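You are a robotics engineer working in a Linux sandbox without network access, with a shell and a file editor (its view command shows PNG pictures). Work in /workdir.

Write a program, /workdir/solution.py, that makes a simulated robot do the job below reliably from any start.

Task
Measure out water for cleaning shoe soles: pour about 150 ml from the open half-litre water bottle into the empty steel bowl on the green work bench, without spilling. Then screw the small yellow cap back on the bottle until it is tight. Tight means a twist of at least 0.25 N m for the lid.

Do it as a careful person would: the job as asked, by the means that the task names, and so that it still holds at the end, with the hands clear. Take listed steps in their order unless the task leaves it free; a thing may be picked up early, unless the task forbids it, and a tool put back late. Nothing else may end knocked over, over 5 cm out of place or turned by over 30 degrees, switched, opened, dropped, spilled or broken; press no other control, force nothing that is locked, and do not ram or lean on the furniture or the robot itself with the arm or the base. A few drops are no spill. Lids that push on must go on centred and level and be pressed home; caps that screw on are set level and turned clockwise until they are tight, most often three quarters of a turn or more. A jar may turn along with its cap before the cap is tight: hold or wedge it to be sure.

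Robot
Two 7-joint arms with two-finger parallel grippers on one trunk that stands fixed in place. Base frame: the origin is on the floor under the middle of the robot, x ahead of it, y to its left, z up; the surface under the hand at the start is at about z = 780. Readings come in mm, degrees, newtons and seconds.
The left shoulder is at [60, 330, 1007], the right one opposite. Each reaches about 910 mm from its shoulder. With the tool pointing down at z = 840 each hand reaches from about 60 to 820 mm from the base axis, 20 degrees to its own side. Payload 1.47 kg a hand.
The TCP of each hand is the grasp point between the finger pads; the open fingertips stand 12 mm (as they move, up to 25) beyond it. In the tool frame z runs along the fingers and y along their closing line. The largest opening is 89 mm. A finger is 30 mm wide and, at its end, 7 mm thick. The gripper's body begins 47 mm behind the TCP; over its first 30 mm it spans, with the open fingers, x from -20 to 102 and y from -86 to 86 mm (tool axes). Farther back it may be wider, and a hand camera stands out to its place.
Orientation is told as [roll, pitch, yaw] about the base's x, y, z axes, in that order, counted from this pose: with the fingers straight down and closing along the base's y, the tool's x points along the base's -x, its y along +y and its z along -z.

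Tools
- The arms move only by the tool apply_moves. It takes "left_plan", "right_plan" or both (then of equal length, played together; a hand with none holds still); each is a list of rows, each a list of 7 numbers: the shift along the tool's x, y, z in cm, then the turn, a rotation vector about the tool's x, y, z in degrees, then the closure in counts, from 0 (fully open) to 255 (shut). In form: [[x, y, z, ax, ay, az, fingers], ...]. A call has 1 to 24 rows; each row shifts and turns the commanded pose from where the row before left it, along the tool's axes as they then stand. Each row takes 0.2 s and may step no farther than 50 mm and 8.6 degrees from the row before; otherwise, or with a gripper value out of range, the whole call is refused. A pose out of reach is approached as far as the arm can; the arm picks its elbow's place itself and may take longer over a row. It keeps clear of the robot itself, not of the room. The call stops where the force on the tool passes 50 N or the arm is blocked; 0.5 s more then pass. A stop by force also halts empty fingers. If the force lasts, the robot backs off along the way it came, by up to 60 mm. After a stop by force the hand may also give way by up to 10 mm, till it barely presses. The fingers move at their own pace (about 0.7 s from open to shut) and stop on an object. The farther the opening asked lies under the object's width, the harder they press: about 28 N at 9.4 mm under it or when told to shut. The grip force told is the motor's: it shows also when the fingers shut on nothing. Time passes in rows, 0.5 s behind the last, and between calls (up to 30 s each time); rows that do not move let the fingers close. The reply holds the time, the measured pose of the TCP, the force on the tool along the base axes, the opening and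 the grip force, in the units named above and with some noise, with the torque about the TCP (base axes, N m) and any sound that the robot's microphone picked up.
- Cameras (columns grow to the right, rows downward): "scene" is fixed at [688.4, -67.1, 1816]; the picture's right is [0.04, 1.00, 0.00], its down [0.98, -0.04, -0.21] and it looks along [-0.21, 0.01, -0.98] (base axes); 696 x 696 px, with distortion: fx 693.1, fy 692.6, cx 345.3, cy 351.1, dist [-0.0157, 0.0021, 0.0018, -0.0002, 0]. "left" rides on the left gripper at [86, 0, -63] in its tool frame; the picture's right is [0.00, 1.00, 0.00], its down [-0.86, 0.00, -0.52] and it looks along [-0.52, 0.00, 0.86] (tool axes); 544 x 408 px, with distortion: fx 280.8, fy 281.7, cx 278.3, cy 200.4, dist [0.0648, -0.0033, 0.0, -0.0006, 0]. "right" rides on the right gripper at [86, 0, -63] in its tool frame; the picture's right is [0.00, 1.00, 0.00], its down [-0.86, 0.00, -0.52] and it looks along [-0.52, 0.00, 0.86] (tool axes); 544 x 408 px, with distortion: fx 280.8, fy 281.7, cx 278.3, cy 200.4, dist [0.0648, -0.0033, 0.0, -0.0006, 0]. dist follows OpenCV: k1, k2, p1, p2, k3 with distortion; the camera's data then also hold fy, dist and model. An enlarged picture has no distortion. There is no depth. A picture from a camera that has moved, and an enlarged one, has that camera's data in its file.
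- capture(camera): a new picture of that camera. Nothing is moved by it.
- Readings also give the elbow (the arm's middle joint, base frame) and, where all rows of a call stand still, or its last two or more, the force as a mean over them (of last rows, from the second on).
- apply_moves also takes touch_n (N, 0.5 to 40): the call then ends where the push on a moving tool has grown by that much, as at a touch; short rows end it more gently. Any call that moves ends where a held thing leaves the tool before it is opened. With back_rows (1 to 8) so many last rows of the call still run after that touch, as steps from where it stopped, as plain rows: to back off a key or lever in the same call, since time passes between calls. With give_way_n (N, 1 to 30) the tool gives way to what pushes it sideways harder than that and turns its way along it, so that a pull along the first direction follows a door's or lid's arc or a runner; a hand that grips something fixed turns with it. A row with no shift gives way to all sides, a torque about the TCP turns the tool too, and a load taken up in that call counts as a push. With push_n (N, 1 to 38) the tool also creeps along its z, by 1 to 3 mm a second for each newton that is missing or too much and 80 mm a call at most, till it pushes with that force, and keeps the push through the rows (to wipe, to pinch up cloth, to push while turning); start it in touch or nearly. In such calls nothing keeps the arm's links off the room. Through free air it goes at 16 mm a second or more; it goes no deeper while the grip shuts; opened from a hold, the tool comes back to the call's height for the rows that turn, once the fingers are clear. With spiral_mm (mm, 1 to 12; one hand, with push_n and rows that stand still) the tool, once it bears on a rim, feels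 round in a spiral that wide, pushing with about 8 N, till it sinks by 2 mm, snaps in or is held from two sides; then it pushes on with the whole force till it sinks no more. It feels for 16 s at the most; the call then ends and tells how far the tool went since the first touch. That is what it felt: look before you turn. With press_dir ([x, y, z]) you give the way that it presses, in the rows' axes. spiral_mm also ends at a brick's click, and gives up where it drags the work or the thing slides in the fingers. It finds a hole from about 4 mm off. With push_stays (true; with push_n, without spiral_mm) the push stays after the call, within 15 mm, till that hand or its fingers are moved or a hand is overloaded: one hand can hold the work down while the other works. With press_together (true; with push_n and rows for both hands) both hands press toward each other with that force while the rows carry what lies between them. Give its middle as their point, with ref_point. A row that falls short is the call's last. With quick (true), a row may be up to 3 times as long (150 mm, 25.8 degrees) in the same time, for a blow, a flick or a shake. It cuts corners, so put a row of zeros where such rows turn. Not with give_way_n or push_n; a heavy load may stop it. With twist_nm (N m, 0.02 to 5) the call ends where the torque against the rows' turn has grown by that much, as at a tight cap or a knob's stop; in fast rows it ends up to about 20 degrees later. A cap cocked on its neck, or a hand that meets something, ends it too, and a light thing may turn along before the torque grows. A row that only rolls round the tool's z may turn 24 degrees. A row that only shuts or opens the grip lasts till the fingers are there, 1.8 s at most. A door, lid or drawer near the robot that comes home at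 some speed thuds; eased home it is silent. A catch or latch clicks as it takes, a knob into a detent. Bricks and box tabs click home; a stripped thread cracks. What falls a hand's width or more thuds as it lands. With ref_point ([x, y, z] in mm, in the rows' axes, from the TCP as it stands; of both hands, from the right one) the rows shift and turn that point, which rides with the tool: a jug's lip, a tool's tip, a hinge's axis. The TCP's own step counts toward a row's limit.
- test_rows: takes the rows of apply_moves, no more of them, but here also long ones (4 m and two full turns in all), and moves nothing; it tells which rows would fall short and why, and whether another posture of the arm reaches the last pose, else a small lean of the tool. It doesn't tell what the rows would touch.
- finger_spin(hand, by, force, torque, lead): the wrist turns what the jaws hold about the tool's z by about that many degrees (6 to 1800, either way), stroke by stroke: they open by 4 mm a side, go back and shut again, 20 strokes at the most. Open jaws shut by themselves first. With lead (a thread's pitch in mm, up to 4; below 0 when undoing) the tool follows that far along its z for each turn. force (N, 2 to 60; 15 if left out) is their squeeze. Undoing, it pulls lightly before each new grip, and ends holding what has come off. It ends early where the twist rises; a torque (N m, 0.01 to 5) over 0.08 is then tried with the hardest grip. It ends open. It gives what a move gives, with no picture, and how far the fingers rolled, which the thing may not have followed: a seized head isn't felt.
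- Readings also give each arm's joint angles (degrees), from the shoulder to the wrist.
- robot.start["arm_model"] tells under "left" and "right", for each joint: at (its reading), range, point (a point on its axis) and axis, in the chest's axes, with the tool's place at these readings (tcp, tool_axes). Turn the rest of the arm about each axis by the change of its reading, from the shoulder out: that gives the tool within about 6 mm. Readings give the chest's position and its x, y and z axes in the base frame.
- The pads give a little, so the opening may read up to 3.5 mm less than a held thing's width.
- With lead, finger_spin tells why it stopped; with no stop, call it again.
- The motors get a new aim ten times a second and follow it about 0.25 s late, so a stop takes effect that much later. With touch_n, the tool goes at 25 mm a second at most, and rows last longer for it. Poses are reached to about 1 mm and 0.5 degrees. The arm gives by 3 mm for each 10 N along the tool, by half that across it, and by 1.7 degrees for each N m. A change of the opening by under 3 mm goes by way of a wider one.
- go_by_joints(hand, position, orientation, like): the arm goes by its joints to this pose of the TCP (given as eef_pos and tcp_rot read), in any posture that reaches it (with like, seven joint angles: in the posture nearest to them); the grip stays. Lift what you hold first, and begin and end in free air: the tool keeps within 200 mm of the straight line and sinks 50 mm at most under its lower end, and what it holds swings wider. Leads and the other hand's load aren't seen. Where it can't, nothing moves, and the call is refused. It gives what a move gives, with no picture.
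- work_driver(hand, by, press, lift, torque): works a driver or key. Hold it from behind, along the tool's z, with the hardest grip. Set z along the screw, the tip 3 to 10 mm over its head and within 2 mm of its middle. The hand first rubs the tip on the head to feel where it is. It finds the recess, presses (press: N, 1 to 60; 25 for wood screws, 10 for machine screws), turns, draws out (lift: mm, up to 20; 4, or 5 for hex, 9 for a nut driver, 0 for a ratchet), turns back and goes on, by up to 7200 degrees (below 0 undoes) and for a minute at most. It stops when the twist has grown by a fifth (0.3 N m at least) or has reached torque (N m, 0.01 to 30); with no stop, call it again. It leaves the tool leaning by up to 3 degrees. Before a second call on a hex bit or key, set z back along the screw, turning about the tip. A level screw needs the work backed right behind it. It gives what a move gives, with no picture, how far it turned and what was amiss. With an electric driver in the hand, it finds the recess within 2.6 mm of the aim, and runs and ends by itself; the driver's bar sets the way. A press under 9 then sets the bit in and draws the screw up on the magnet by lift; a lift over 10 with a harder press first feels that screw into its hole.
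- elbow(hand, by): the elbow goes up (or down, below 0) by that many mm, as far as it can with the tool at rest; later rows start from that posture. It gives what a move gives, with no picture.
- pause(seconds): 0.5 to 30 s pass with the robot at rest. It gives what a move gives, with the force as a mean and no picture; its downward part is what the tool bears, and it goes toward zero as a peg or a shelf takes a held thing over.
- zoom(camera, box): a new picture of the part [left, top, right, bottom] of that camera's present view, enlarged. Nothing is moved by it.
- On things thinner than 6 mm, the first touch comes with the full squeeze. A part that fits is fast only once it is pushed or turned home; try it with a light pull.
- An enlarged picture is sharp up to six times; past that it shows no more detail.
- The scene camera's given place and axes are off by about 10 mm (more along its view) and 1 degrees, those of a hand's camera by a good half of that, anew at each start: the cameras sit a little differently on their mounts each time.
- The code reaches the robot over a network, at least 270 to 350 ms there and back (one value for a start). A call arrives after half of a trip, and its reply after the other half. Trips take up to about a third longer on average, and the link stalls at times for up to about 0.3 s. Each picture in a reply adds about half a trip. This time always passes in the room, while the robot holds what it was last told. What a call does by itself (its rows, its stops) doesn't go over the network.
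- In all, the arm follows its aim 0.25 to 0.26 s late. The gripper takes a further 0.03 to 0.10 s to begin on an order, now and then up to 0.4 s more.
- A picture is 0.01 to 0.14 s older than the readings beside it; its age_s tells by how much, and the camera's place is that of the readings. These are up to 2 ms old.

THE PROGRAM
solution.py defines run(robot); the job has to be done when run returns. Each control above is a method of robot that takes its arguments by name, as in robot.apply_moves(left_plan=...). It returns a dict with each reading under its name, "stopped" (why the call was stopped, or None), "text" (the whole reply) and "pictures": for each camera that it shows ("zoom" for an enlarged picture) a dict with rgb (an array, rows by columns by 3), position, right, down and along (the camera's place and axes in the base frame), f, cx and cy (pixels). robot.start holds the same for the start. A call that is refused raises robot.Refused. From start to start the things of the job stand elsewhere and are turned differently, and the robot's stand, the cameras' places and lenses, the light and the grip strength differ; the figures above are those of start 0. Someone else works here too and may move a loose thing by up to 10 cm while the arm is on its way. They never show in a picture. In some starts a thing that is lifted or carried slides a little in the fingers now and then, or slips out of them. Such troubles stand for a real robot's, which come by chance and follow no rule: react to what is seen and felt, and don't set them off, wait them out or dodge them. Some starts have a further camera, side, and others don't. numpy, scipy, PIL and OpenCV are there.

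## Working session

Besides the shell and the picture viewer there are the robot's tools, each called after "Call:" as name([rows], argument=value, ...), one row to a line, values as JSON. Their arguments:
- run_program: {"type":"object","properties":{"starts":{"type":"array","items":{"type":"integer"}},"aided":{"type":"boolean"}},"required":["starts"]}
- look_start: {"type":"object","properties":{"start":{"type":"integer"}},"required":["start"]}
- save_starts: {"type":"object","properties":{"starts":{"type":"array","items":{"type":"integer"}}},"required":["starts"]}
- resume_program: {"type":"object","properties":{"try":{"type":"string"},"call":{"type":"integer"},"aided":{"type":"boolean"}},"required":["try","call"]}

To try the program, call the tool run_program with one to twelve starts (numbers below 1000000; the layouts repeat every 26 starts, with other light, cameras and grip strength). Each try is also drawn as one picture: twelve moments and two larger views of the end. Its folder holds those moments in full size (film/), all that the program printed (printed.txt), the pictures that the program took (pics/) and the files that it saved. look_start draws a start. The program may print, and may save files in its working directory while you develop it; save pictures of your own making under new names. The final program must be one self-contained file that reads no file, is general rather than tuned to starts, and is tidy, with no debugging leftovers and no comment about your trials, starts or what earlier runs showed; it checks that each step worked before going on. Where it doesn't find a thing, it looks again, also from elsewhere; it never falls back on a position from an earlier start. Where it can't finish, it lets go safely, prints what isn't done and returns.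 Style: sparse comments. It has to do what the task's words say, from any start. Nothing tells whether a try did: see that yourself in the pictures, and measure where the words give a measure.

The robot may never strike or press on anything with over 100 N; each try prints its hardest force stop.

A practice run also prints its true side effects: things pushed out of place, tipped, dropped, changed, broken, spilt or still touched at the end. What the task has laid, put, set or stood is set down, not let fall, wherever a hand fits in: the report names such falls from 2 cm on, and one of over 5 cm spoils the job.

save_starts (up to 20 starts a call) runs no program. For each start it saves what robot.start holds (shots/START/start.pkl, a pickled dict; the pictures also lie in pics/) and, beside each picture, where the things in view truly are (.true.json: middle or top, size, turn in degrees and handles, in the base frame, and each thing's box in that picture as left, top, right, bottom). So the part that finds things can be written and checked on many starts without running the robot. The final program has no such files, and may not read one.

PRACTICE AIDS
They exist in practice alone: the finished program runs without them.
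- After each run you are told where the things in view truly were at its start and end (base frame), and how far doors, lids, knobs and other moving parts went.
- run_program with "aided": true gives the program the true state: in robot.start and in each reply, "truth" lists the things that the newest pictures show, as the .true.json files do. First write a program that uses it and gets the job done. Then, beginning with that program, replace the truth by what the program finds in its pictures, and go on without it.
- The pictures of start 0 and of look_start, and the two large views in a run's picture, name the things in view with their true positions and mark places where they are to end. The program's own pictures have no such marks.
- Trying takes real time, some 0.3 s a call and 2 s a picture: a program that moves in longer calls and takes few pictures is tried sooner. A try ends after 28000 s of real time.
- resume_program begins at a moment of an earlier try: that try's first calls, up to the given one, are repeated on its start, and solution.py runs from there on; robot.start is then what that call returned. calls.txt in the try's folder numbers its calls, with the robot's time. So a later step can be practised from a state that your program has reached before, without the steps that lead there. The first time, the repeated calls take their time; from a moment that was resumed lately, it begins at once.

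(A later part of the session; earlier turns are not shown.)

View /workdir/view/h.jpg

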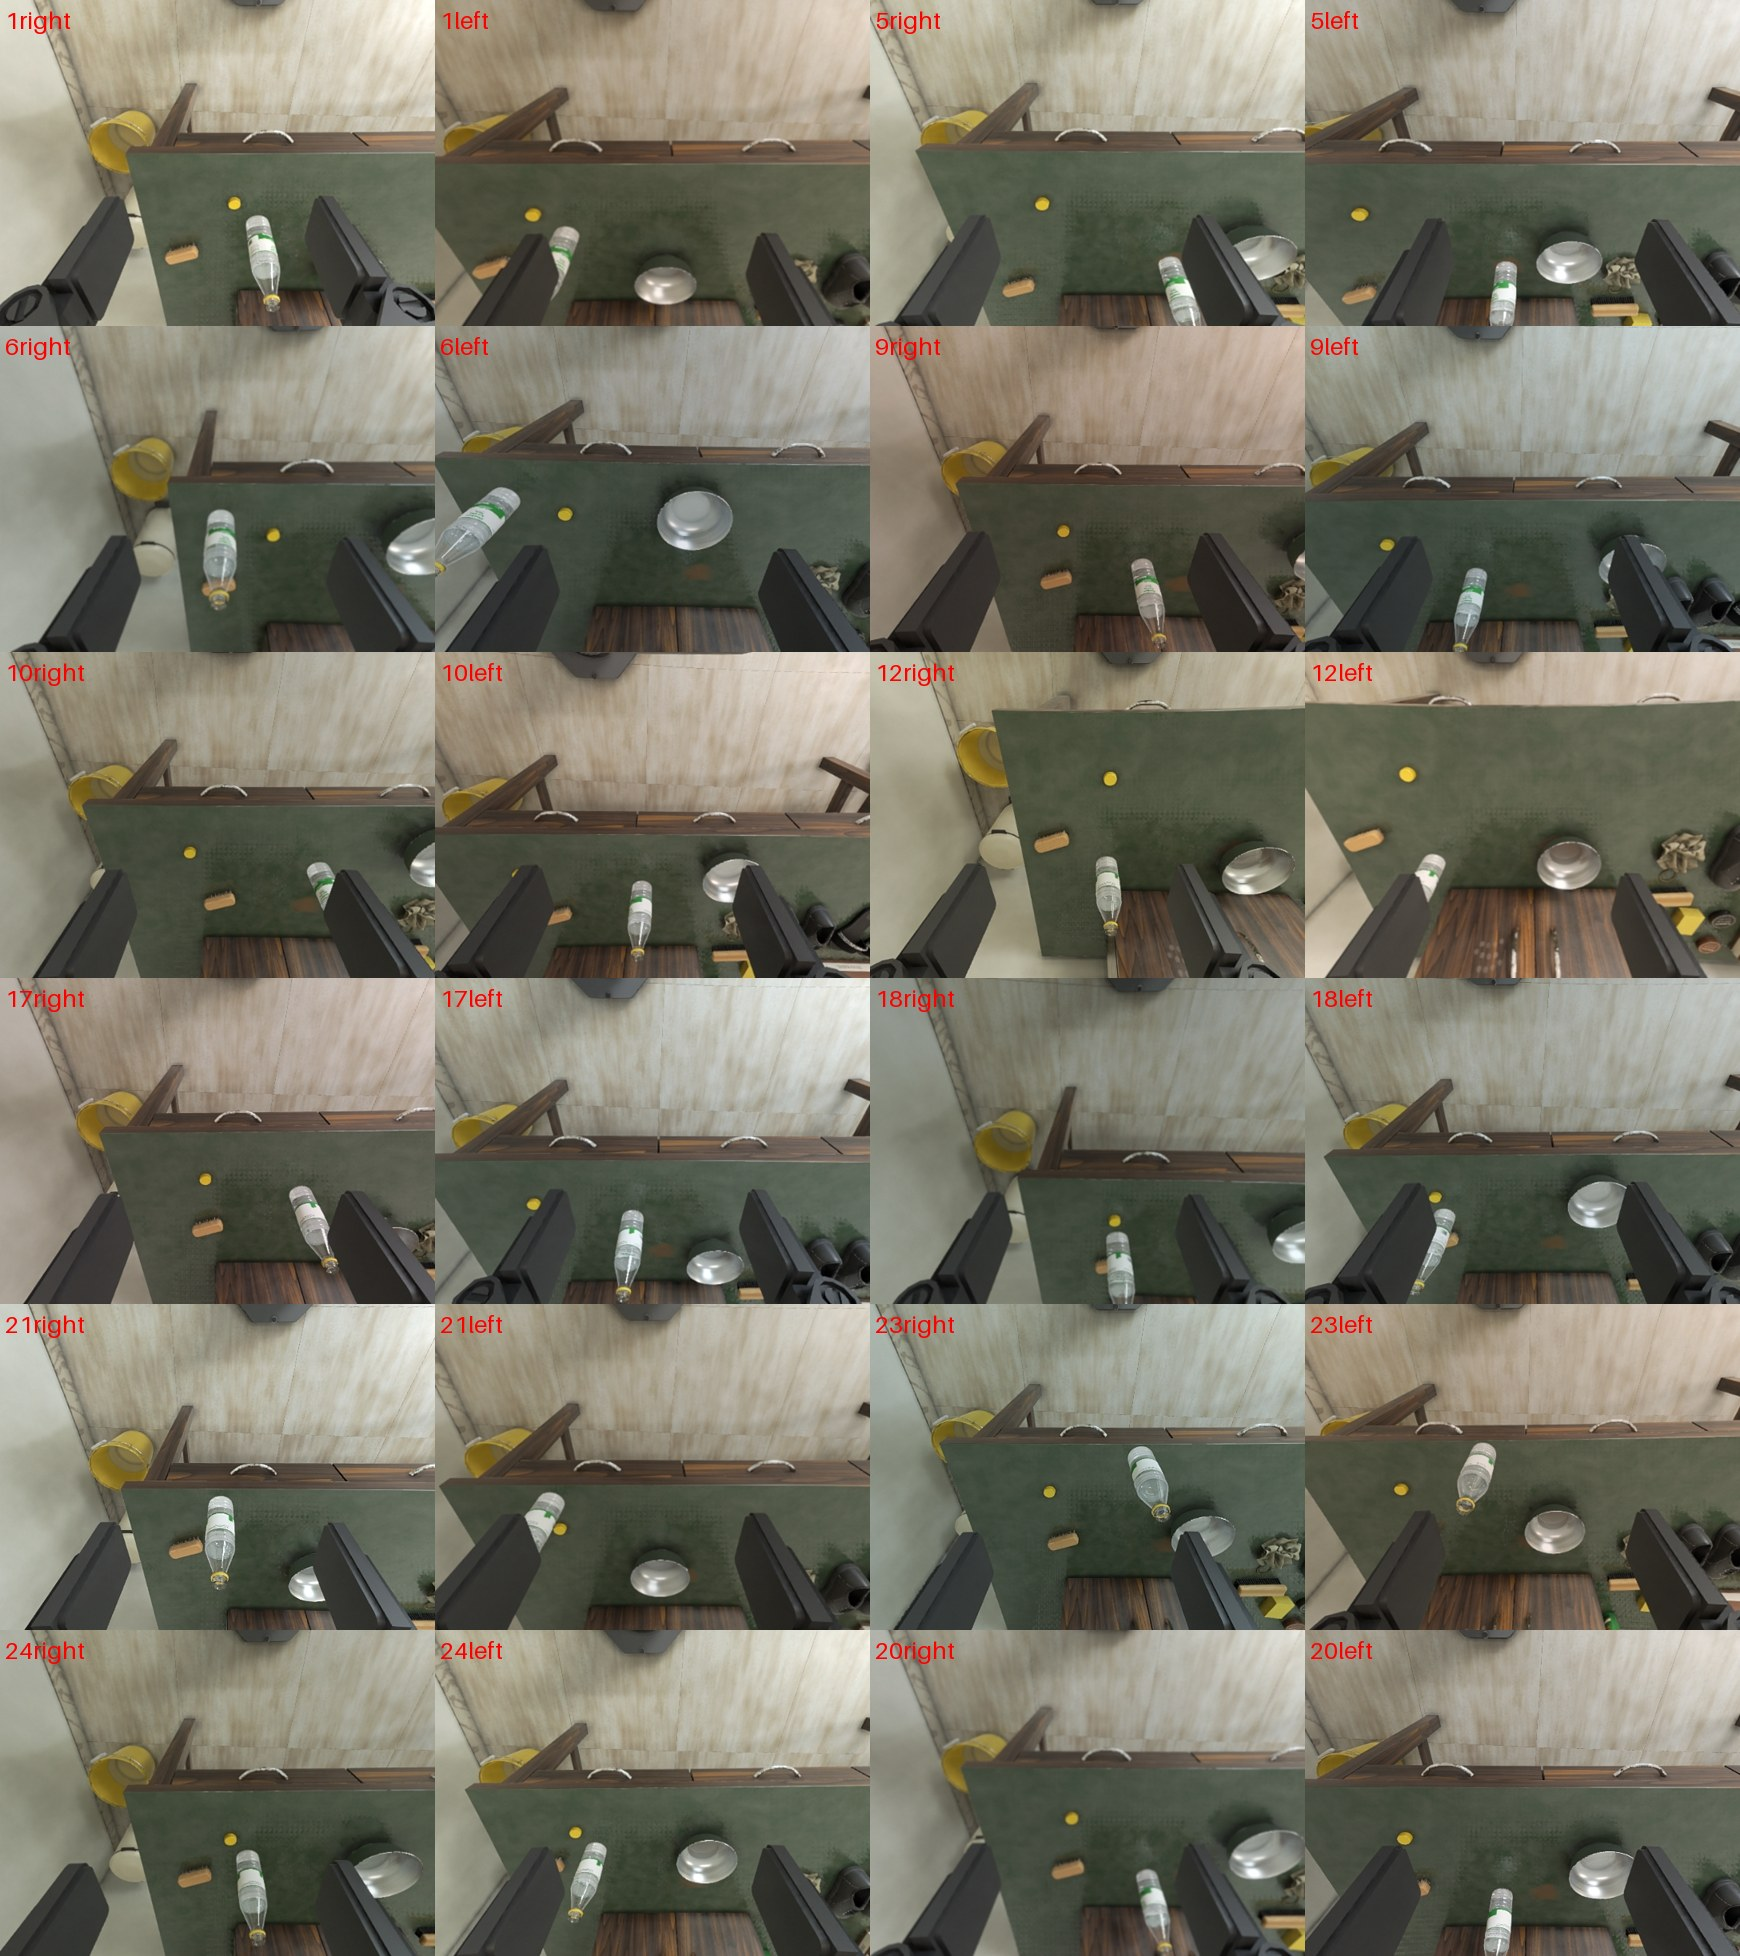

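```bash
cd /workdir; mkdir -p dev; cat > dev/geo.py <<'E'
import numpy as np, cv2, pickle, json, glob
from scipy.spatial.transform import Rotation as Rot
R0=np.diag([-1.,1,-1])
def rot_of(rpy): return Rot.from_euler('xyz',rpy,degrees=True).as_matrix()@R0
class Cam:
    def __init__(s,p):
        s.rgb=p.get('rgb'); s.c=np.array(p['position'],float)
        M=np.array([p['right'],p['down'],p['along']],float).T
        u,_,vt=np.linalg.svd(M); s.R=u@vt
        s.K=np.array([[p['f'],0,p['cx']],[0,p.get('fy',p['f']),p['cy']],[0,0,1.]])
        s.d=np.array(p.get('dist',np.zeros(5)),float)
    def proj(s,P):
        P=np.asarray(P,float); q=(P-s.c)@s.R
        z=np.maximum(q[...,2],1e-6); x=q[...,0]/z; y=q[...,1]/z; r2=x*x+y*y
        k1,k2,p1,p2,k3=s.d; rr=np.minimum(r2,3); g=1+k1*rr+k2*rr*rr+k3*rr**3
        u=x*g+2*p1*x*y+p2*(r2+2*x*x); v=y*g+p1*(r2+2*y*y)+2*p2*x*y
        return np.stack([u*s.K[0,0]+s.K[0,2],v*s.K[1,1]+s.K[1,2]],-1)
    def ray(s,uv):
        uv=np.asarray(uv,float); n=cv2.undistortPoints(uv.reshape(-1,1,2),s.K,s.d).reshape(-1,2)
        d=np.c_[n,np.ones(len(n))]@s.R.T
        return (d/np.linalg.norm(d,axis=1,keepdims=True)).reshape(uv.shape[:-1]+(3,))
    def at(s,uv,z):
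        d=s.ray(uv); return s.c+d*((z-s.c[2])/d[...,2])[...,None]
def start(i): return pickle.load(open(f'/workdir/shots/{i}/start.pkl','rb'))
def truth(i):
    T={}
    for f in glob.glob(f'/workdir/shots/{i}/pics/*.true.json'):
        for t in json.load(open(f))['things']: T[t['name']]=t
    return T
E
cat > /tmp/a.py <<'E'
import sys; sys.path.insert(0,'/workdir/dev')
from geo import *
np.set_printoptions(precision=2,suppress=True,linewidth=200)
L={}
for i in range(40):
    s=start(i); T=truth(i)
    c=Cam(s['pictures']['right']); R=rot_of(s['right_tcp_rot']); p=np.array(s['right_eef_pos'])
    hsv=cv2.cvtColor(c.rgb,cv2.COLOR_RGB2HSV)
    m=((hsv[...,0]>18)&(hsv[...,0]<36)&(hsv[...,1]>140)&(hsv[...,2]>120)).astype(np.uint8)
    n,lab,st,cen=cv2.connectedComponentsWithStats(m)
    caps=[c.at(cen[k],788) for k in range(1,n) if 70<st[k,4]<600 and st[k,4]>0.68*st[k,2]*st[k,3] and 0.75<st[k,2]/st[k,3]<1.4]
    caps=[q for q in caps if q[0]<950]
    # bench edge and cabinet along y=-50
    xs=np.arange(200,1400,2.); uv=c.proj(np.c_[xs,np.full_like(xs,-20),np.full_like(xs,780)])
    cl=Cam(s['pictures']['left'])
    g=[]
    for y in (-60,0,60,120):
      for cc in (c,cl):
        uv=cc.proj(np.c_[xs,np.full_like(xs,y),np.full_like(xs,780)]).astype(np.float32)
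        v=cv2.remap(cc.rgb,uv[None,:,0],uv[None,:,1],1)[0].astype(float); g.append(v[:,1]>v[:,0]*0.99+1)
    g=np.mean(g,0)>0.3
    print(i,(c.c-p)@R,(R.T@c.R)[:,2],c.K[0,0],c.rgb.shape[:2],'cap',[q[:2].round() for q in caps],'edge',xs[g][0] if g.any() else None,'bottle',T['water bottle']['centre'][:2],'bowl',T['steel water bowl']['centre'][:2])
E
python3 /tmp/a.py
```

```text
0 [ 85.6  -0.9 -63.4] [-0.52 -0.    0.86] 280.8 (408, 544) cap [array([ 413., -182.])] edge 274.0 bottle [715.0, -131.0] bowl [362.0, 180.0]
1 [ 87.   -0.4 -63.1] [-0.52  0.    0.86] 280.8 (408, 544) cap [array([ 653., -136.])] edge 514.0 bottle [747.0, -64.0] bowl [882.0, 200.0]
2 [ 86.5   0.7 -62.8] [-0.52 -0.    0.85] 280.8 (408, 544) cap [array([ 706., -135.])] edge 564.0 bottle [846.0, 141.0] bowl [893.0, 307.0]
3 [ 87.3   0.  -62.9] [-0.52 -0.    0.86] 280.8 (408, 544) cap [array([ 705., -186.])] edge 566.0 bottle [672.0, 14.0] bowl [772.0, 251.0]
4 [ 85.8   0.1 -63.2] [-0.52  0.    0.86] 280.8 (408, 544) cap [array([ 668., -127.])] edge 522.0 bottle [823.0, 54.0] bowl [605.0, 208.0]
5 [ 85.3   0.3 -63.2] [-0.52 -0.    0.86] 280.8 (408, 544) cap [array([ 674., -234.])] edge 528.0 bottle [901.0, 124.0] bowl [790.0, 297.0]
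6 [ 87.3  -0.3 -63.4] [-0.52 -0.    0.86] 280.8 (408, 544) cap [array([ 665., -171.])] edge 380.0 bottle [626.0, -310.0] bowl [643.0, 136.0]
7 [ 86.8  -0.3 -63.2] [-0.52  0.    0.86] 280.8 (408, 544) cap [array([ 670., -234.])] edge 528.0 bottle [818.0, -110.0] bowl [735.0, 160.0]
8 [ 85.2   0.2 -63.1] [-0.52 -0.    0.86] 280.8 (408, 544) cap [array([ 711., -178.])] edge 568.0 bottle [701.0, -60.0] bowl [707.0, 271.0]
9 [ 87.    0.2 -63. ] [-0.52  0.    0.86] 280.8 (408, 544) cap [array([ 718., -180.])] edge 224.0 bottle [858.0, 50.0] bowl [743.0, 485.0]
10 [ 85.4  -0.4 -62.8] [-0.52  0.    0.86] 280.8 (408, 544) cap [array([ 724., -130.])] edge 574.0 bottle [786.0, 237.0] bowl [689.0, 498.0]
11 [ 85.4   0.1 -63.2] [-0.52  0.    0.86] 280.8 (408, 544) cap [array([ 778., -233.])] edge 632.0 bottle [809.0, -50.0] bowl [726.0, 232.0]
12 [ 86.9  -0.7 -63.3] [-0.52  0.    0.86] 280.8 (408, 544) cap [array([ 471., -135.])] edge 330.0 bottle [749.0, -129.0] bowl [711.0, 262.0]
13 [ 85.7  -0.6 -63.4] [-0.52 -0.    0.86] 280.8 (408, 544) cap [array([ 672., -232.])] edge 294.0 bottle [631.0, -111.0] bowl [736.0, 297.0]
14 [ 87.   -1.  -63.1] [-0.52 -0.    0.86] 280.8 (408, 544) cap [array([ 762., -178.])] edge 624.0 bottle [693.0, -99.0] bowl [706.0, 151.0]
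15 [ 84.4  -0.9 -61.5] [-0.52  0.    0.86] 280.8 (408, 544) cap [array([ 713., -189.])] edge 252.0 bottle [694.0, -12.0] bowl [718.0, 250.0]
16 [ 86.6  -1.  -63.2] [-0.52  0.    0.86] 280.8 (408, 544) cap [array([ 784., -187.])] edge 264.0 bottle [694.0, 107.0] bowl [834.0, 335.0]
17 [ 86.9   0.8 -63.1] [-0.52 -0.    0.86] 280.8 (408, 544) cap [array([ 716., -130.])] edge 366.0 bottle [781.0, 141.0] bowl [926.0, 388.0]
18 [ 85.3   0.7 -63.2] [-0.52 -0.    0.86] 280.8 (408, 544) cap [array([ 769., -128.])] edge 238.0 bottle [852.0, -118.0] bowl [747.0, 332.0]
19 [ 85.3  -0.6 -63.2] [-0.51 -0.    0.86] 280.8 (408, 544) cap [array([ 422., -276.])] edge 274.0 bottle [701.0, -175.0] bowl [496.0, 241.0]
20 [ 87.1  -0.7 -63.1] [-0.52 -0.    0.86] 280.8 (408, 544) cap [array([ 664., -136.])] edge 524.0 bottle [903.0, 99.0] bowl [738.0, 362.0]
21 [ 87.1  -0.4 -63. ] [-0.52 -0.    0.86] 280.8 (408, 544) cap [] edge 208.0 bottle [626.0, -232.0] bowl [860.0, 47.0]
22 [ 86.7  -0.6 -63.1] [-0.52 -0.    0.86] 280.8 (408, 544) cap [array([ 680., -136.])] edge 266.0 bottle [724.0, -216.0] bowl [683.0, 186.0]
23 [ 86.2  -1.1 -63. ] [-0.52  0.    0.86] 280.8 (408, 544) cap [array([ 674., -241.])] edge 258.0 bottle [561.0, 10.0] bowl [787.0, 196.0]
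24 [ 85.4   0.9 -63.1] [-0.52 -0.    0.86] 280.8 (408, 544) cap [array([ 676., -184.])] edge 200.0 bottle [743.0, -131.0] bowl [735.0, 197.0]
25 [ 85.6   1.  -62.9] [-0.52 -0.    0.86] 280.8 (408, 544) cap [array([ 756., -174.])] edge 610.0 bottle [763.0, 74.0] bowl [761.0, 386.0]
26 [ 86.8   0.  -63.1] [-0.52 -0.    0.86] 280.8 (408, 544) cap [array([ 418., -181.])] edge 278.0 bottle [715.0, -131.0] bowl [362.0, 180.0]
27 [ 86.9  -0.5 -63.1] [-0.52  0.    0.86] 280.8 (408, 544) cap [array([ 674., -127.])] edge 524.0 bottle [747.0, -64.0] bowl [882.0, 200.0]
28 [ 85.6  -0.7 -63.3] [-0.52 -0.    0.86] 280.8 (408, 544) cap [array([ 719., -126.])] edge 390.0 bottle [846.0, 141.0] bowl [893.0, 307.0]
29 [ 86.5   0.9 -63.1] [-0.52  0.    0.86] 280.8 (408, 544) cap [array([ 711., -176.])] edge 252.0 bottle [672.0, 14.0] bowl [772.0, 251.0]
30 [ 85.7   1.1 -63.1] [-0.52 -0.    0.86] 280.8 (408, 544) cap [array([ 667., -129.])] edge 526.0 bottle [823.0, 54.0] bowl [605.0, 208.0]
31 [ 87.2   0.  -63.1] [-0.52 -0.    0.86] 280.8 (408, 544) cap [array([ 672., -228.])] edge 530.0 bottle [901.0, 124.0] bowl [790.0, 297.0]
32 [ 86.2   1.3 -63.2] [-0.52 -0.    0.86] 280.8 (408, 544) cap [array([ 665., -171.])] edge 524.0 bottle [626.0, -310.0] bowl [643.0, 136.0]
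33 [ 86.2  -1.  -63.3] [-0.52 -0.    0.86] 280.8 (408, 544) cap [array([ 683., -241.])] edge 514.0 bottle [818.0, -110.0] bowl [735.0, 160.0]
34 [ 86.6   0.7 -63.1] [-0.52 -0.    0.86] 280.8 (408, 544) cap [array([ 718., -178.])] edge 576.0 bottle [701.0, -60.0] bowl [707.0, 271.0]
35 [ 85.4   0.4 -63.1] [-0.52  0.    0.86] 280.8 (408, 544) cap [array([ 721., -185.])] edge 574.0 bottle [858.0, 50.0] bowl [743.0, 485.0]
36 [ 85.9  -1.4 -63.1] [-0.52 -0.    0.85] 280.8 (408, 544) cap [array([ 717., -131.])] edge 208.0 bottle [786.0, 237.0] bowl [689.0, 498.0]
37 [ 87.   -0.1 -63.3] [-0.52 -0.    0.86] 280.8 (408, 544) cap [array([ 764., -232.])] edge 240.0 bottle [809.0, -50.0] bowl [726.0, 232.0]
38 [ 86.5   1.3 -62.8] [-0.52 -0.    0.86] 280.8 (408, 544) cap [array([ 460., -128.])] edge 224.0 bottle [749.0, -129.0] bowl [711.0, 262.0]
39 [ 85.4  -0.7 -63. ] [-0.52  0.    0.86] 280.8 (408, 544) cap [array([ 664., -244.])] edge 520.0 bottle [631.0, -111.0] bowl [736.0, 297.0]
```

```bash
cd /workdir
cat > dev/base.py <<'E'
import numpy as np, cv2, pickle, time
from scipy.spatial.transform import Rotation as Rot
import sys; sys.path.insert(0,'/workdir/dev')
from geo import Cam, rot_of, R0
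np.set_printoptions(precision=2,suppress=True,linewidth=200)
def rz(a): return Rot.from_euler('z',a,degrees=True).as_matrix()
def ry(a): return Rot.from_euler('y',a,degrees=True).as_matrix()
def rx(a): return Rot.from_euler('x',a,degrees=True).as_matrix()
def aim(h,p,roll=0): return rz(h)@ry(p-90)@R0@rz(roll)
def rpy(R): return Rot.from_matrix(R@R0.T).as_euler('xyz',degrees=True).tolist()
SH={'left':np.array([60,330,1007.]),'right':np.array([60,-330,1007.])}
class Bot:
    def __init__(s,robot):
        s.r=robot; s.last=dict(robot.start); s.g={'left':0,'right':0}; s.log=[]; s.T={}
        s.note(robot.start)
    def note(s,r):
        for t in r.get('truth',[]): s.T[t['name']]=t
        if 'left_eef_pos' in r: s.last=r
        return r
    def call(s,name,**k): return s.note(getattr(s.r,name)(**k))
    def pose(s,h): return np.array(s.last[h+'_eef_pos']),rot_of(s.last[h+'_tcp_rot'])
    def rows(s,h,poses,start=None):
        p,R=start or s.pose(h); out=[]
        for q,Q in poses:
            out.append([*((q-p)@R/10),*Rot.from_matrix(R.T@Q).as_rotvec(degrees=True),s.g[h]]); p,R=q,Q
        return [[float(v) for v in r] for r in out]
    def line(s,a,b,mm=35,deg=7,n=None):
        (p,R),(q,Q)=a,b; w=Rot.from_matrix(R.T@Q).as_rotvec()
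        n=n or max(1,int(np.ceil(max(np.linalg.norm(q-p)/mm,np.degrees(np.linalg.norm(w))/deg))))
        return [(p+(q-p)*t,R@Rot.from_rotvec(w*t).as_matrix()) for t in np.arange(1,n+1)/n]
    def play(s,h,poses,**k):
        for i in range(0,len(poses),24):
            r=s.call('apply_moves',**{h+'_plan':s.rows(h,poses[i:i+24])},**k)
            if r['stopped']: print('stopped',r['stopped']); break
        return r
    def go(s,h,p,R=None,mm=35,deg=7,**k):
        R=s.pose(h)[1] if R is None else R; p=np.array(p,float)
        r=s.play(h,s.line(s.pose(h),(p,R),mm,deg),**k); q,Q=s.pose(h)
        e=np.linalg.norm(q-p); a=np.degrees(Rot.from_matrix(R.T@Q).magnitude())
        if e>3 or a>1.5: print('short',h,round(e,1),round(a,1),s.extra(r))
        return r
    def extra(s,r): return {k:v for k,v in r.items() if not any(k.endswith(x) for x in ('eef_pos','tcp_rot','wrist_force','wrist_torque','opening','finger_force','angles','elbow','position','axes','truth','text','pictures','time_s','tilt')) and v is not None and 'allow' not in k}
    def grip(s,h,g,n=1):
        s.g[h]=g; return s.call('apply_moves',**{h+'_plan':[[0,0,0,0,0,0,g]]*n})
    def state(s,h,tag=''):
        r=s.last; print(tag,h,r['time_s'],r[h+'_eef_pos'],r[h+'_tcp_rot'],'q',r[h+'_joint angles'],'F',r[h+'_wrist_force'],'open',r[h+'_opening'],r[h+'_finger_force'],s.extra(r))
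    def shot(s,cam,tag='',box=None):
        r=s.call('capture',camera=cam) if box is None else s.call('zoom',camera=cam,box=box)
        p=r['pictures'][cam if box is None else 'zoom']
        s.log.append(dict(tag=tag,cam=cam,pic=p,truth=r.get('truth'),read={k:v for k,v in s.last.items() if k not in('pictures','text','arm_model')}))
        pickle.dump(s.log,open('log.pkl','wb'))
        return Cam(p)
    def weigh(s,h,sec=10): return np.array(s.call('pause',seconds=sec)[h+'_mean force'])
def look_pose(target,dist,heading,elev):
    # hand pose whose camera looks at target
    R=aim(heading,elev+31.1); d=R@np.array([-0.517,0,0.856])
    return np.array(target)-d*dist-R@np.array([86,0,-63.]),R
E
cat > solution.py <<'E'
import sys; sys.path.insert(0,'/workdir/dev')
from base import *
def run(robot):
    b=Bot(robot); L='left'; Rr='right'
    B=np.array(b.T['water bottle']['centre']); W=np.array(b.T['steel water bowl']['centre'])
    d=B-SH[L]; az=np.degrees(np.arctan2(d[1],d[0]))
    b.go(Rr,[450,-380,1100],aim(20,75))
    R=aim(az+6,28); G=np.array([B[0],B[1],780+97.])
    b.go(L,G-R[:,2]*200,R); b.state(L,'far'); b.shot(L,'far')
    b.go(L,G-R[:,2]*80,R); b.state(L,'near'); b.shot(L,'near')
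    print('empty',b.weigh(L))
    b.go(L,G,R,mm=10,touch_n=3); b.state(L,'at'); b.shot(L,'at')
    b.grip(L,255); b.state(L,'shut'); b.shot(L,'shut')
    p,Q=look_pose(G+[0,0,20],330,az+80,20)
    b.go(Rr,p,Q); b.state(Rr); b.shot(Rr,'side'); b.shot(Rr,'sidez',[150,80,410,330]); b.shot('scene')
    b.go(L,G+[0,0,15],R,mm=5); b.state(L,'lift')
    for i in range(4): print('held',b.weigh(L))
    b.shot(L,'held'); print(b.T['water bottle'])
E
```

```text
(no output)
```

Call:
run_program(starts=[8], aided=true)

```text
start 8: the program ran to its end; ended at 77 s after 20 calls; force stops 0; side effects: bottle is still touched; picture: runs/004_start8/film.png
truly, at the start (base frame, mm): water bottle middle [701.0, -60.0, 886.0], turned -79.0 degrees; steel water bowl middle [707.0, 271.0, 813.0], turned 56.0 degrees
truly, at the end (base frame, mm): water bottle middle [703.0, -60.0, 900.0], turned -78.0 degrees; steel water bowl middle [707.0, 271.0, 813.0], turned 56.0 degrees; lid middle [720.0, -180.0, 786.0], turned -90.0 degrees; right bench drawer middle [756.0, -87.0, 662.0], slid to 0.0 (shut 0.0, open 330.0); sole brush middle [800.0, -280.0, 797.0], turned -70.0 degrees; right small cupboard door middle [1124.0, -19.0, 1002.0], turned to 0.0 degrees (shut 0.0, open 112.0)
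truly, parts that move: right bench drawer slides from 0 (shut) to 330 (open) mm: 0 at the start, 0 to 0 on the way, 0 at the end; right small cupboard door turns from 0 (shut) to 112 (open) degrees: 0 at the start, 0 to 0 on the way, 0 at the end
far left 5.4 [541.5, 14.5, 970.8] [-0.1, -61.9, -25.4] q [24.4, 3.3, 7.4, 124.8, -149.0, 11.3, -27.8] F [-0.5, -0.1, -0.3] open 88.8 0.1 {}
near left 7.6 [637.2, -29.5, 915.1] [0.2, -61.8, -25.5] q [19.7, 26.6, 12.1, 103.5, -148.7, 13.8, -33.0] F [-0.8, 0.8, 0.8] open 88.8 0.1 {}
empty [-0.01  0.02  0.03]
at left 23.2 [701.2, -59.6, 877.7] [-0.2, -62.3, -25.2] q [21.3, 42.7, 10.5, 84.7, -145.8, 11.6, -38.1] F [0.9, 1.2, -0.1] open 88.8 0.0 {}
shut left 26.0 [700.2, -59.6, 877.7] [-0.3, -62.4, -25.1] q [21.2, 42.5, 10.7, 85.0, -146.1, 11.8, -37.9] F [0.0, -0.7, -0.3] open 60.5 27.8 {'left_mean force': [-0.23, 0.32, -0.12], 'right_mean force': [0.03, 0.17, -0.06]}
 right 29.6 [567.4, -213.4, 1014.6] [0.1, -38.9, 48.4] q [102.7, -80.6, -69.8, 126.6, -73.2, 61.4, -175.1] F [-0.2, 0.2, -0.2] open 88.7 0.0 {}
lift left 32.9 [701.7, -59.7, 891.6] [-0.2, -61.9, -25.2] q [22.3, 41.5, 8.6, 84.1, -142.7, 9.3, -40.3] F [-0.5, 0.4, -4.3] open 60.5 27.3 {}
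held [ 0.    0.05 -4.04]
held [-0.06  0.02 -4.07]
held [-0.05 -0.05 -4.18]
held [-0.04 -0.05 -4.12]
{'name': 'water bottle', 'centre': [703.0, -60.0, 900.0], 'size': [64.0, 64.0, 213.0], 'yaw': -78.0, 'tilt': 0, 'foot_top_z': [793.0, 1007.0]}
```

```bash
cd /workdir; cat > dev/sheet.py <<'E'
import sys,pickle,glob
from PIL import Image, ImageDraw
def sheet(ims,out='/workdir/view/s.jpg',cols=3,w=544,h=408):
    rows=(len(ims)+cols-1)//cols; M=Image.new('RGB',(cols*w,rows*h))
    for j,(tag,im) in enumerate(ims):
        im=Image.fromarray(im) if not isinstance(im,Image.Image) else im
        s=min(w/im.width,h/im.height); im=im.convert('RGB').resize((int(im.width*s),int(im.height*s)),Image.LANCZOS)
        ImageDraw.Draw(im).text((4,4),str(tag),fill='red',font_size=18); M.paste(im,((j%cols)*w,(j//cols)*h))
    M.save(out,quality=90)
if __name__=='__main__':
    d=glob.glob(f'/workdir/runs/{sys.argv[1]}*')[0]; L=pickle.load(open(d+'/log.pkl','rb'))
    idx=[int(a) for a in sys.argv[2:]] or range(len(L))
    sheet([(f"{i} {L[i]['cam']} {L[i]['tag']}",L[i]['pic']['rgb']) for i in idx])
E
python3 dev/sheet.py 004
```

```text
(no output)
```

View /workdir/view/s.jpg

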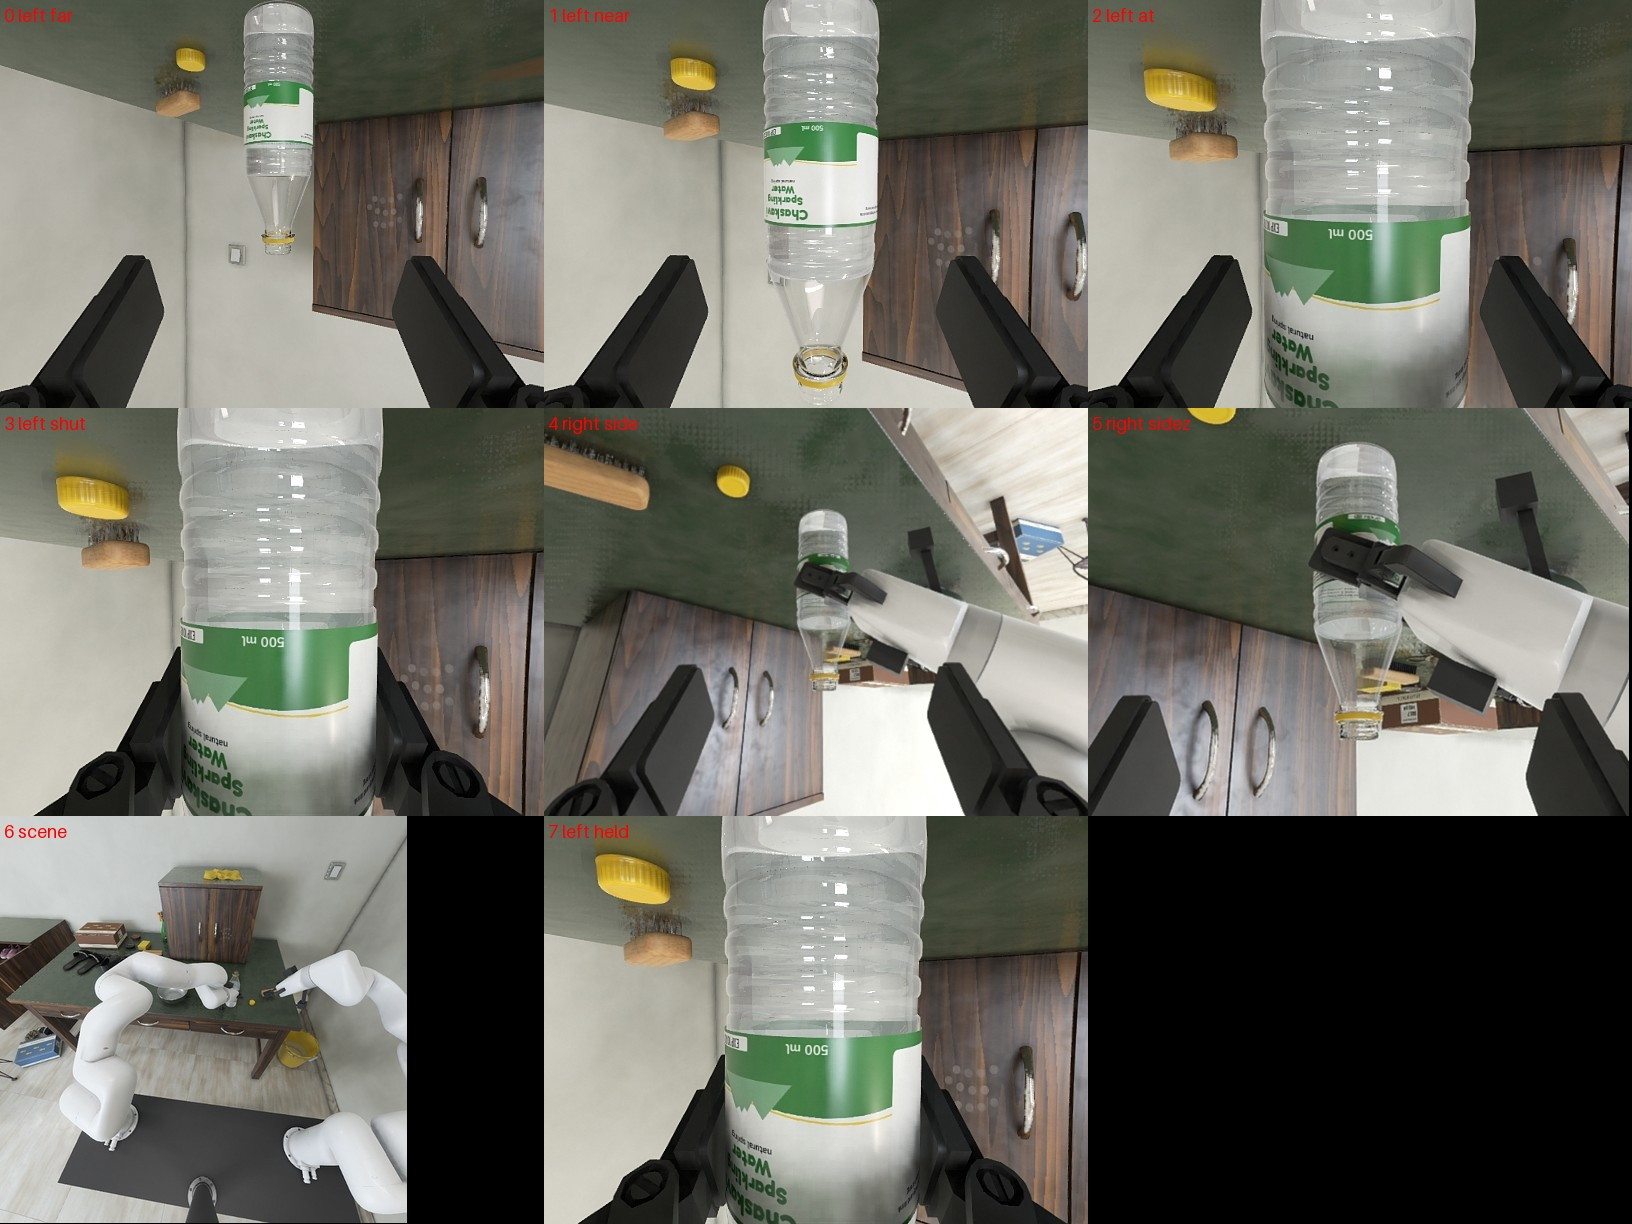

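```bash
cd /workdir; cat > solution.py <<'E'
import sys; sys.path.insert(0,'/workdir/dev')
from base import *
def run(robot):
    b=Bot(robot); L='left'; Rr='right'
    B=np.array(b.T['water bottle']['centre']); W=np.array(b.T['steel water bowl']['centre'])
    d=B-SH[L]; az=np.degrees(np.arctan2(d[1],d[0]))
    b.go(Rr,[450,-380,1100],aim(20,75))
    R=aim(az+6,28); G=np.array([B[0],B[1],780+95.])
    b.go(L,G-R[:,2]*150,R)
    b.go(L,G,R,mm=15)
    b.grip(L,255)
    b.go(L,G+[0,0,15],R,mm=5); print('held',b.weigh(L,20))
    psi=85; u=np.array([np.cos(np.radians(psi)),np.sin(np.radians(psi)),0])
    P=np.array([W[0],W[1],780+110.])-u*140
    def Q(phi): return rz(psi)@ry(phi)@aim(-65,28)
    b.go(L,P,aim(psi-85,28),mm=20); b.state(L,'up')
    b.go(L,P,Q(55),deg=4); b.state(L,'55'); w0=b.weigh(L,20); print(w0)
    p,Qr=look_pose(W+[0,-60,30],380,50,45)
    b.go(Rr,p,Qr); b.state(Rr); b.shot(Rr,'55')
    for phi in range(62,90,2):
        b.go(L,P,Q(phi),deg=1)
        Rm=b.pose(L)[1]; ax=Rm@aim(0,28).T@[0,0,1]
        w=[b.weigh(L,4)[2] for i in range(3)]
        print(phi,round(np.degrees(np.arccos(ax[2])),1),np.round((np.array(w)-w0[2])/9.81*1000),b.extra(b.last).get('sound'))
        if phi in(74,80,86): b.shot(Rr,str(phi))
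    b.state(L,'end'); b.shot(L,'end'); print(b.T, b.extra(b.last))
    b.go(L,P,Q(55),deg=4); print(b.weigh(L,20))
    b.shot(Rr,'after')
E
```

```text
(no output)
```

Call:
run_program(starts=[8], aided=true)

```text
start 8: the program ran to its end; ended at 318 s after 74 calls; force stops 0; side effects: bottle tipped; bottle is still touched; picture: runs/005_start8/film.png
truly, at the start (base frame, mm): water bottle middle [701.0, -60.0, 886.0], turned -79.0 degrees; steel water bowl middle [707.0, 271.0, 813.0], turned 56.0 degrees
truly, at the end (base frame, mm): water bottle middle [696.0, 140.0, 896.0], turned -17.0 degrees; steel water bowl middle [707.0, 271.0, 813.0], turned 56.0 degrees; right bench drawer middle [756.0, -87.0, 662.0], slid to 0.0 (shut 0.0, open 330.0); lid middle [720.0, -180.0, 786.0], turned -90.0 degrees; middle bench drawer middle [756.0, 420.0, 662.0], slid to 0.0 (shut 0.0, open 330.0); sole brush middle [800.0, -280.0, 797.0], turned -70.0 degrees
truly, parts that move: right bench drawer slides from 0 (shut) to 330 (open) mm: 0 at the start, 0 to 0 on the way, 0 at the end; right small cupboard door turns from 0 (shut) to 112 (open) degrees: 0 at the start, 0 to 0 on the way, 0 at the end; middle bench drawer slides from 0 (shut) to 330 (open) mm: 0 at the start, 0 to 0 on the way, 0 at the end
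}
[ 0.04 -0.03 -4.18]
short right 17.1 1.2 {'right hand out of reach, approached as far as the arm can': 'row 14 (row 14: joint 1 at its end (1 is at the shoulder); short by 18.0 mm and 1.0 degrees)'}
 right 65.5 [592.9, 64.2, 1072.3] [-0.1, -14.0, 48.8] q [175.3, -56.8, -89.6, 62.5, -63.2, 91.3, -167.2] F [0.2, -0.5, 1.1] open 88.7 0.0 {'right hand out of reach, approached as far as the arm can': 'row 14 (row 14: joint 1 at its end (1 is at the shoulder); short by 18.0 mm and 1.0 degrees)'}
62 62.4 [-17.   7.   4.] None
64 64.0 [-7. 13. 20.] None
66 65.8 [0. 4. 8.] None
68 68.1 [10.  2. 18.] None
70 70.2 [-23.   4.   4.] None
72 72.0 [21. -7.  2.] None
74 74.2 [ 0. 13.  6.] None
76 75.7 [ 7. -1. -6.] None
78 78.1 [4. 6. 8.] None
80 79.9 [33. 33. 42.] None
82 82.1 [64. 85. 76.] None
84 84.4 [116. 130. 131.] None
86 85.9 [156. 159. 180.] None
88 87.8 [190. 191. 199.] None
end left 292.9 [695.2, 131.6, 890.3] [-66.6, 9.5, 59.5] q [-50.0, 68.3, 70.9, 104.6, -158.3, 11.7, 11.3] F [-0.5, 0.2, -1.9] open 60.3 27.0 {'left_mean force': [0.17, -0.04, -2.23], 'right_mean force': [0.06, 0.02, 0.01]}
{'water bottle': {'name': 'water bottle', 'centre': [697.0, 143.0, 890.0], 'size': [64.0, 64.0, 213.0], 'yaw': -6.0, 'tilt': 88, 'foot_top_z': [843.0, 938.0]}, 'steel water bowl': {'name': 'steel water bowl', 'centre': [707.0, 271.0, 813.0], 'size': [170.0, 166.0, 66.0], 'yaw': 56.0, 'tilt': 0, 'foot_top_z': [780.0, 846.0]}, 'lid': {'name': 'lid', 'centre': [720.0, -180.0, 786.0], 'size': [32.0, 32.0, 13.0], 'yaw': -90.0, 'tilt': 0, 'foot_top_z': [780.0, 793.0]}, 'right bench drawer': {'name': 'right bench drawer', 'centre': [756.0, -87.0, 662.0], 'handles': [[569.0, -87.0, 677.0]], 'moves': 'slides', 'axis': [-1.0, 0.0, 0.0], 'now': 0.0, 'shut_open': [0.0, 330.0]}, 'sole brush': {'name':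 'sole brush', 'centre': [800.0, -280.0, 797.0], 'size': [95.0, 36.0, 34.0], 'yaw': -70.0, 'tilt': 0, 'foot_top_z': [780.0, 814.0]}, 'right small cupboard door': {'name': 'right small cupboard door', 'centre': [1124.0, -19.0, 1002.0], 'handles': [[1084.0, 70.0, 980.0]], 'moves': 'turns', 'axis': [0.0, 0.0, 1.0], 'pivot': [1124.0, -150.0, 0.0], 'now': 0.0, 'shut_open': [0.0, 112.0]}, 'middle bench drawer': {'name': 'middle bench drawer', 'centre': [756.0, 420.0, 662.0], 'handles': [[569.0, 420.0, 677.0]], 'moves': 'slides', 'axis': [-1.0, 0.0, 0.0], 'now': 0.0, 'shut_open': [0.0, 330.0]}} {'left_mean force': [0.17, -0.04, -2.23], 'right_mean force': [0.06, 0.02, 0.01]}
[-0.01 -0.06 -2.14]
```

```bash
cd /workdir; head -4 runs/005*/printed.txt | cut -c1-250; python3 dev/sheet.py 005
```

```text
held [ 0.02  0.   -4.12]
up left 36.1 [695.0, 133.3, 889.3] [-0.7, -61.9, 0.6] q [19.7, 25.8, -1.0, 109.3, -132.9, 22.3, -35.1] F [0.4, -0.9, -4.4] open 60.3 26.1 {}
55 left 40.0 [695.1, 131.1, 889.7] [-52.5, -20.6, 58.0] q [-9.1, 30.7, 25.3, 102.5, -146.8, 7.2, 19.1] F [0.6, 0.0, -3.5] open 60.3 27.6 {}
[ 0.04 -0.03 -4.18]
```

View /workdir/view/s.jpg

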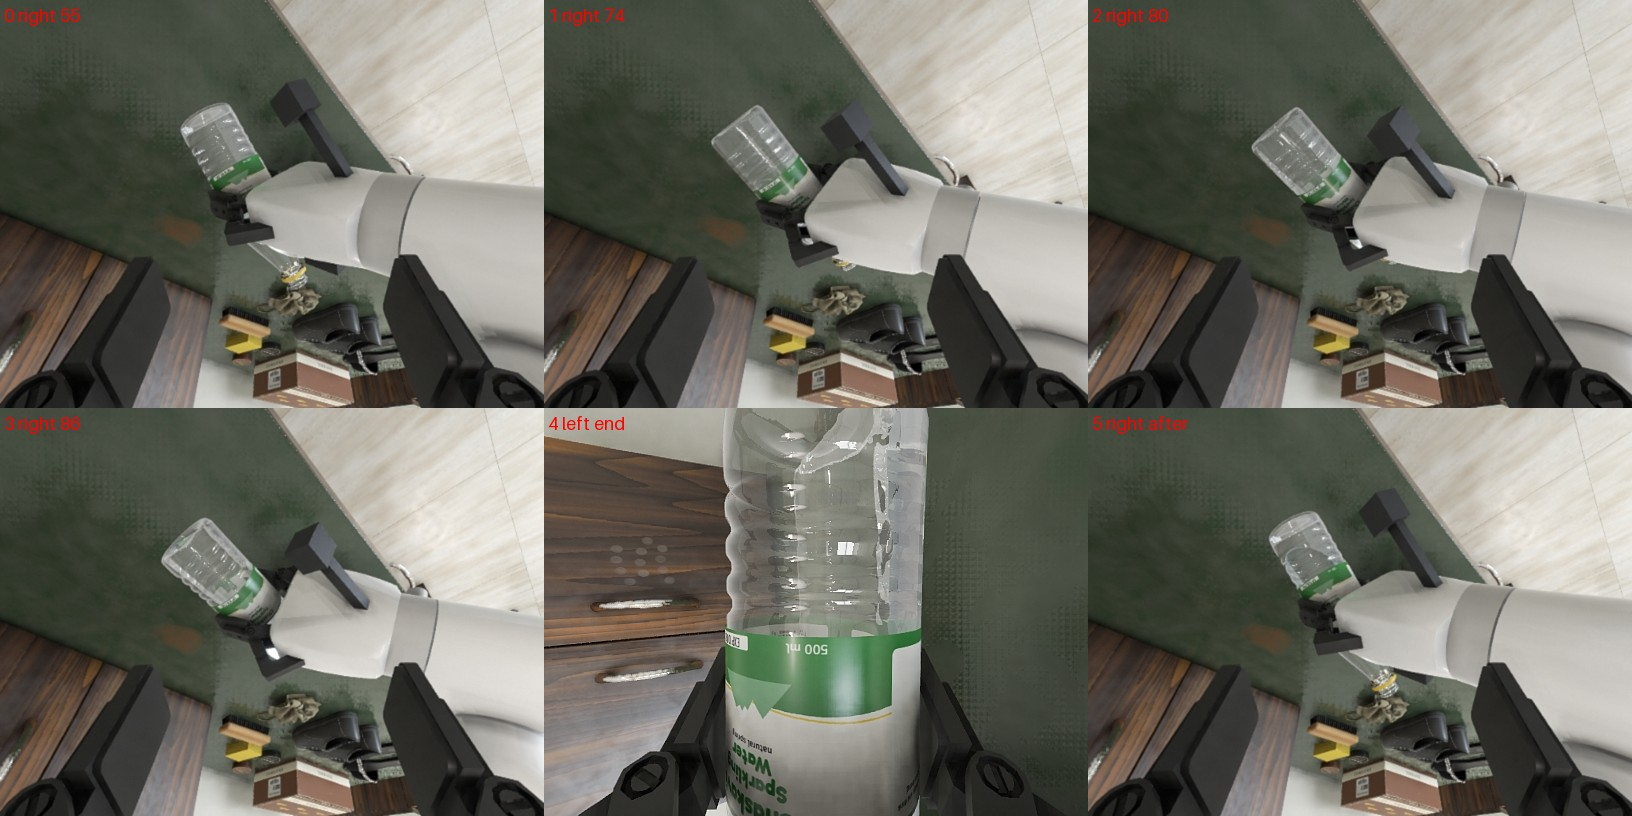

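```bash
cd /workdir
cat > solution.py <<'E'
import sys; sys.path.insert(0,'/workdir/dev')
from base import *
def run(robot):
    b=Bot(robot); L='left'; Rr='right'
    B=np.array(b.T['water bottle']['centre']); C=np.array([720,-180,780.])
    d=B-SH[L]; az=np.degrees(np.arctan2(d[1],d[0]))
    b.go(Rr,[450,-380,1100],aim(20,75))
    R=aim(az+6,25); G=np.array([B[0],B[1],780+97.])
    b.go(L,G-R[:,2]*150,R)
    b.go(L,G,R,mm=20)
    b.grip(L,255)
    S=np.array([645,-50,780+97.])
    b.go(L,G+[0,0,12],R,mm=5); b.go(L,S+[0,0,12],R,mm=15); b.go(L,S-[0,0,5],R,mm=3,touch_n=4); b.state(L,'set')
    Q=aim(40,90); b.g[Rr]=95
    b.go(Rr,C+[0,-30,130],Q); b.state(Rr); b.shot(Rr,'cap130')
    b.go(Rr,C+[0,0,55],Q); b.shot(Rr,'cap55')
    b.go(Rr,C+[0,0,10],Q,mm=3,touch_n=3); b.state(Rr,'touch')
    b.go(Rr,b.pose(Rr)[0]+[0,0,6],Q); b.state(Rr); b.shot(Rr,'low')
    b.grip(Rr,255); b.state(Rr,'shut')
    b.go(Rr,C+[0,0,70],Q); b.shot(Rr,'held'); print(b.T['lid'],b.pose(Rr)[0])
    b.go(Rr,C+[-60,-30,270],Q); b.shot(L,'l'); N=np.array(b.T['water bottle']['centre']); print(b.T['water bottle']); N[2]=993
    b.go(Rr,N+[0,0,60],Q); b.state(Rr,'over'); b.shot(Rr,'over60')
    b.go(Rr,N+[0,0,36],Q); b.shot(Rr,'over36'); print(b.T['lid'],b.pose(Rr)[0])
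    b.go(Rr,N+[0,0,10],Q,mm=2,touch_n=3); b.state(Rr,'touch'); b.shot(Rr,'touch'); print(b.T['lid'])
    r=b.call('finger_spin',hand=Rr,by=720,force=15,torque=0.4,lead=3); b.state(Rr,'spin'); print(r['text'][-500:]); b.state(L)
    b.shot(Rr,'spun'); print(b.T['lid'],b.T['water bottle'])
E
```

```text
(no output)
```

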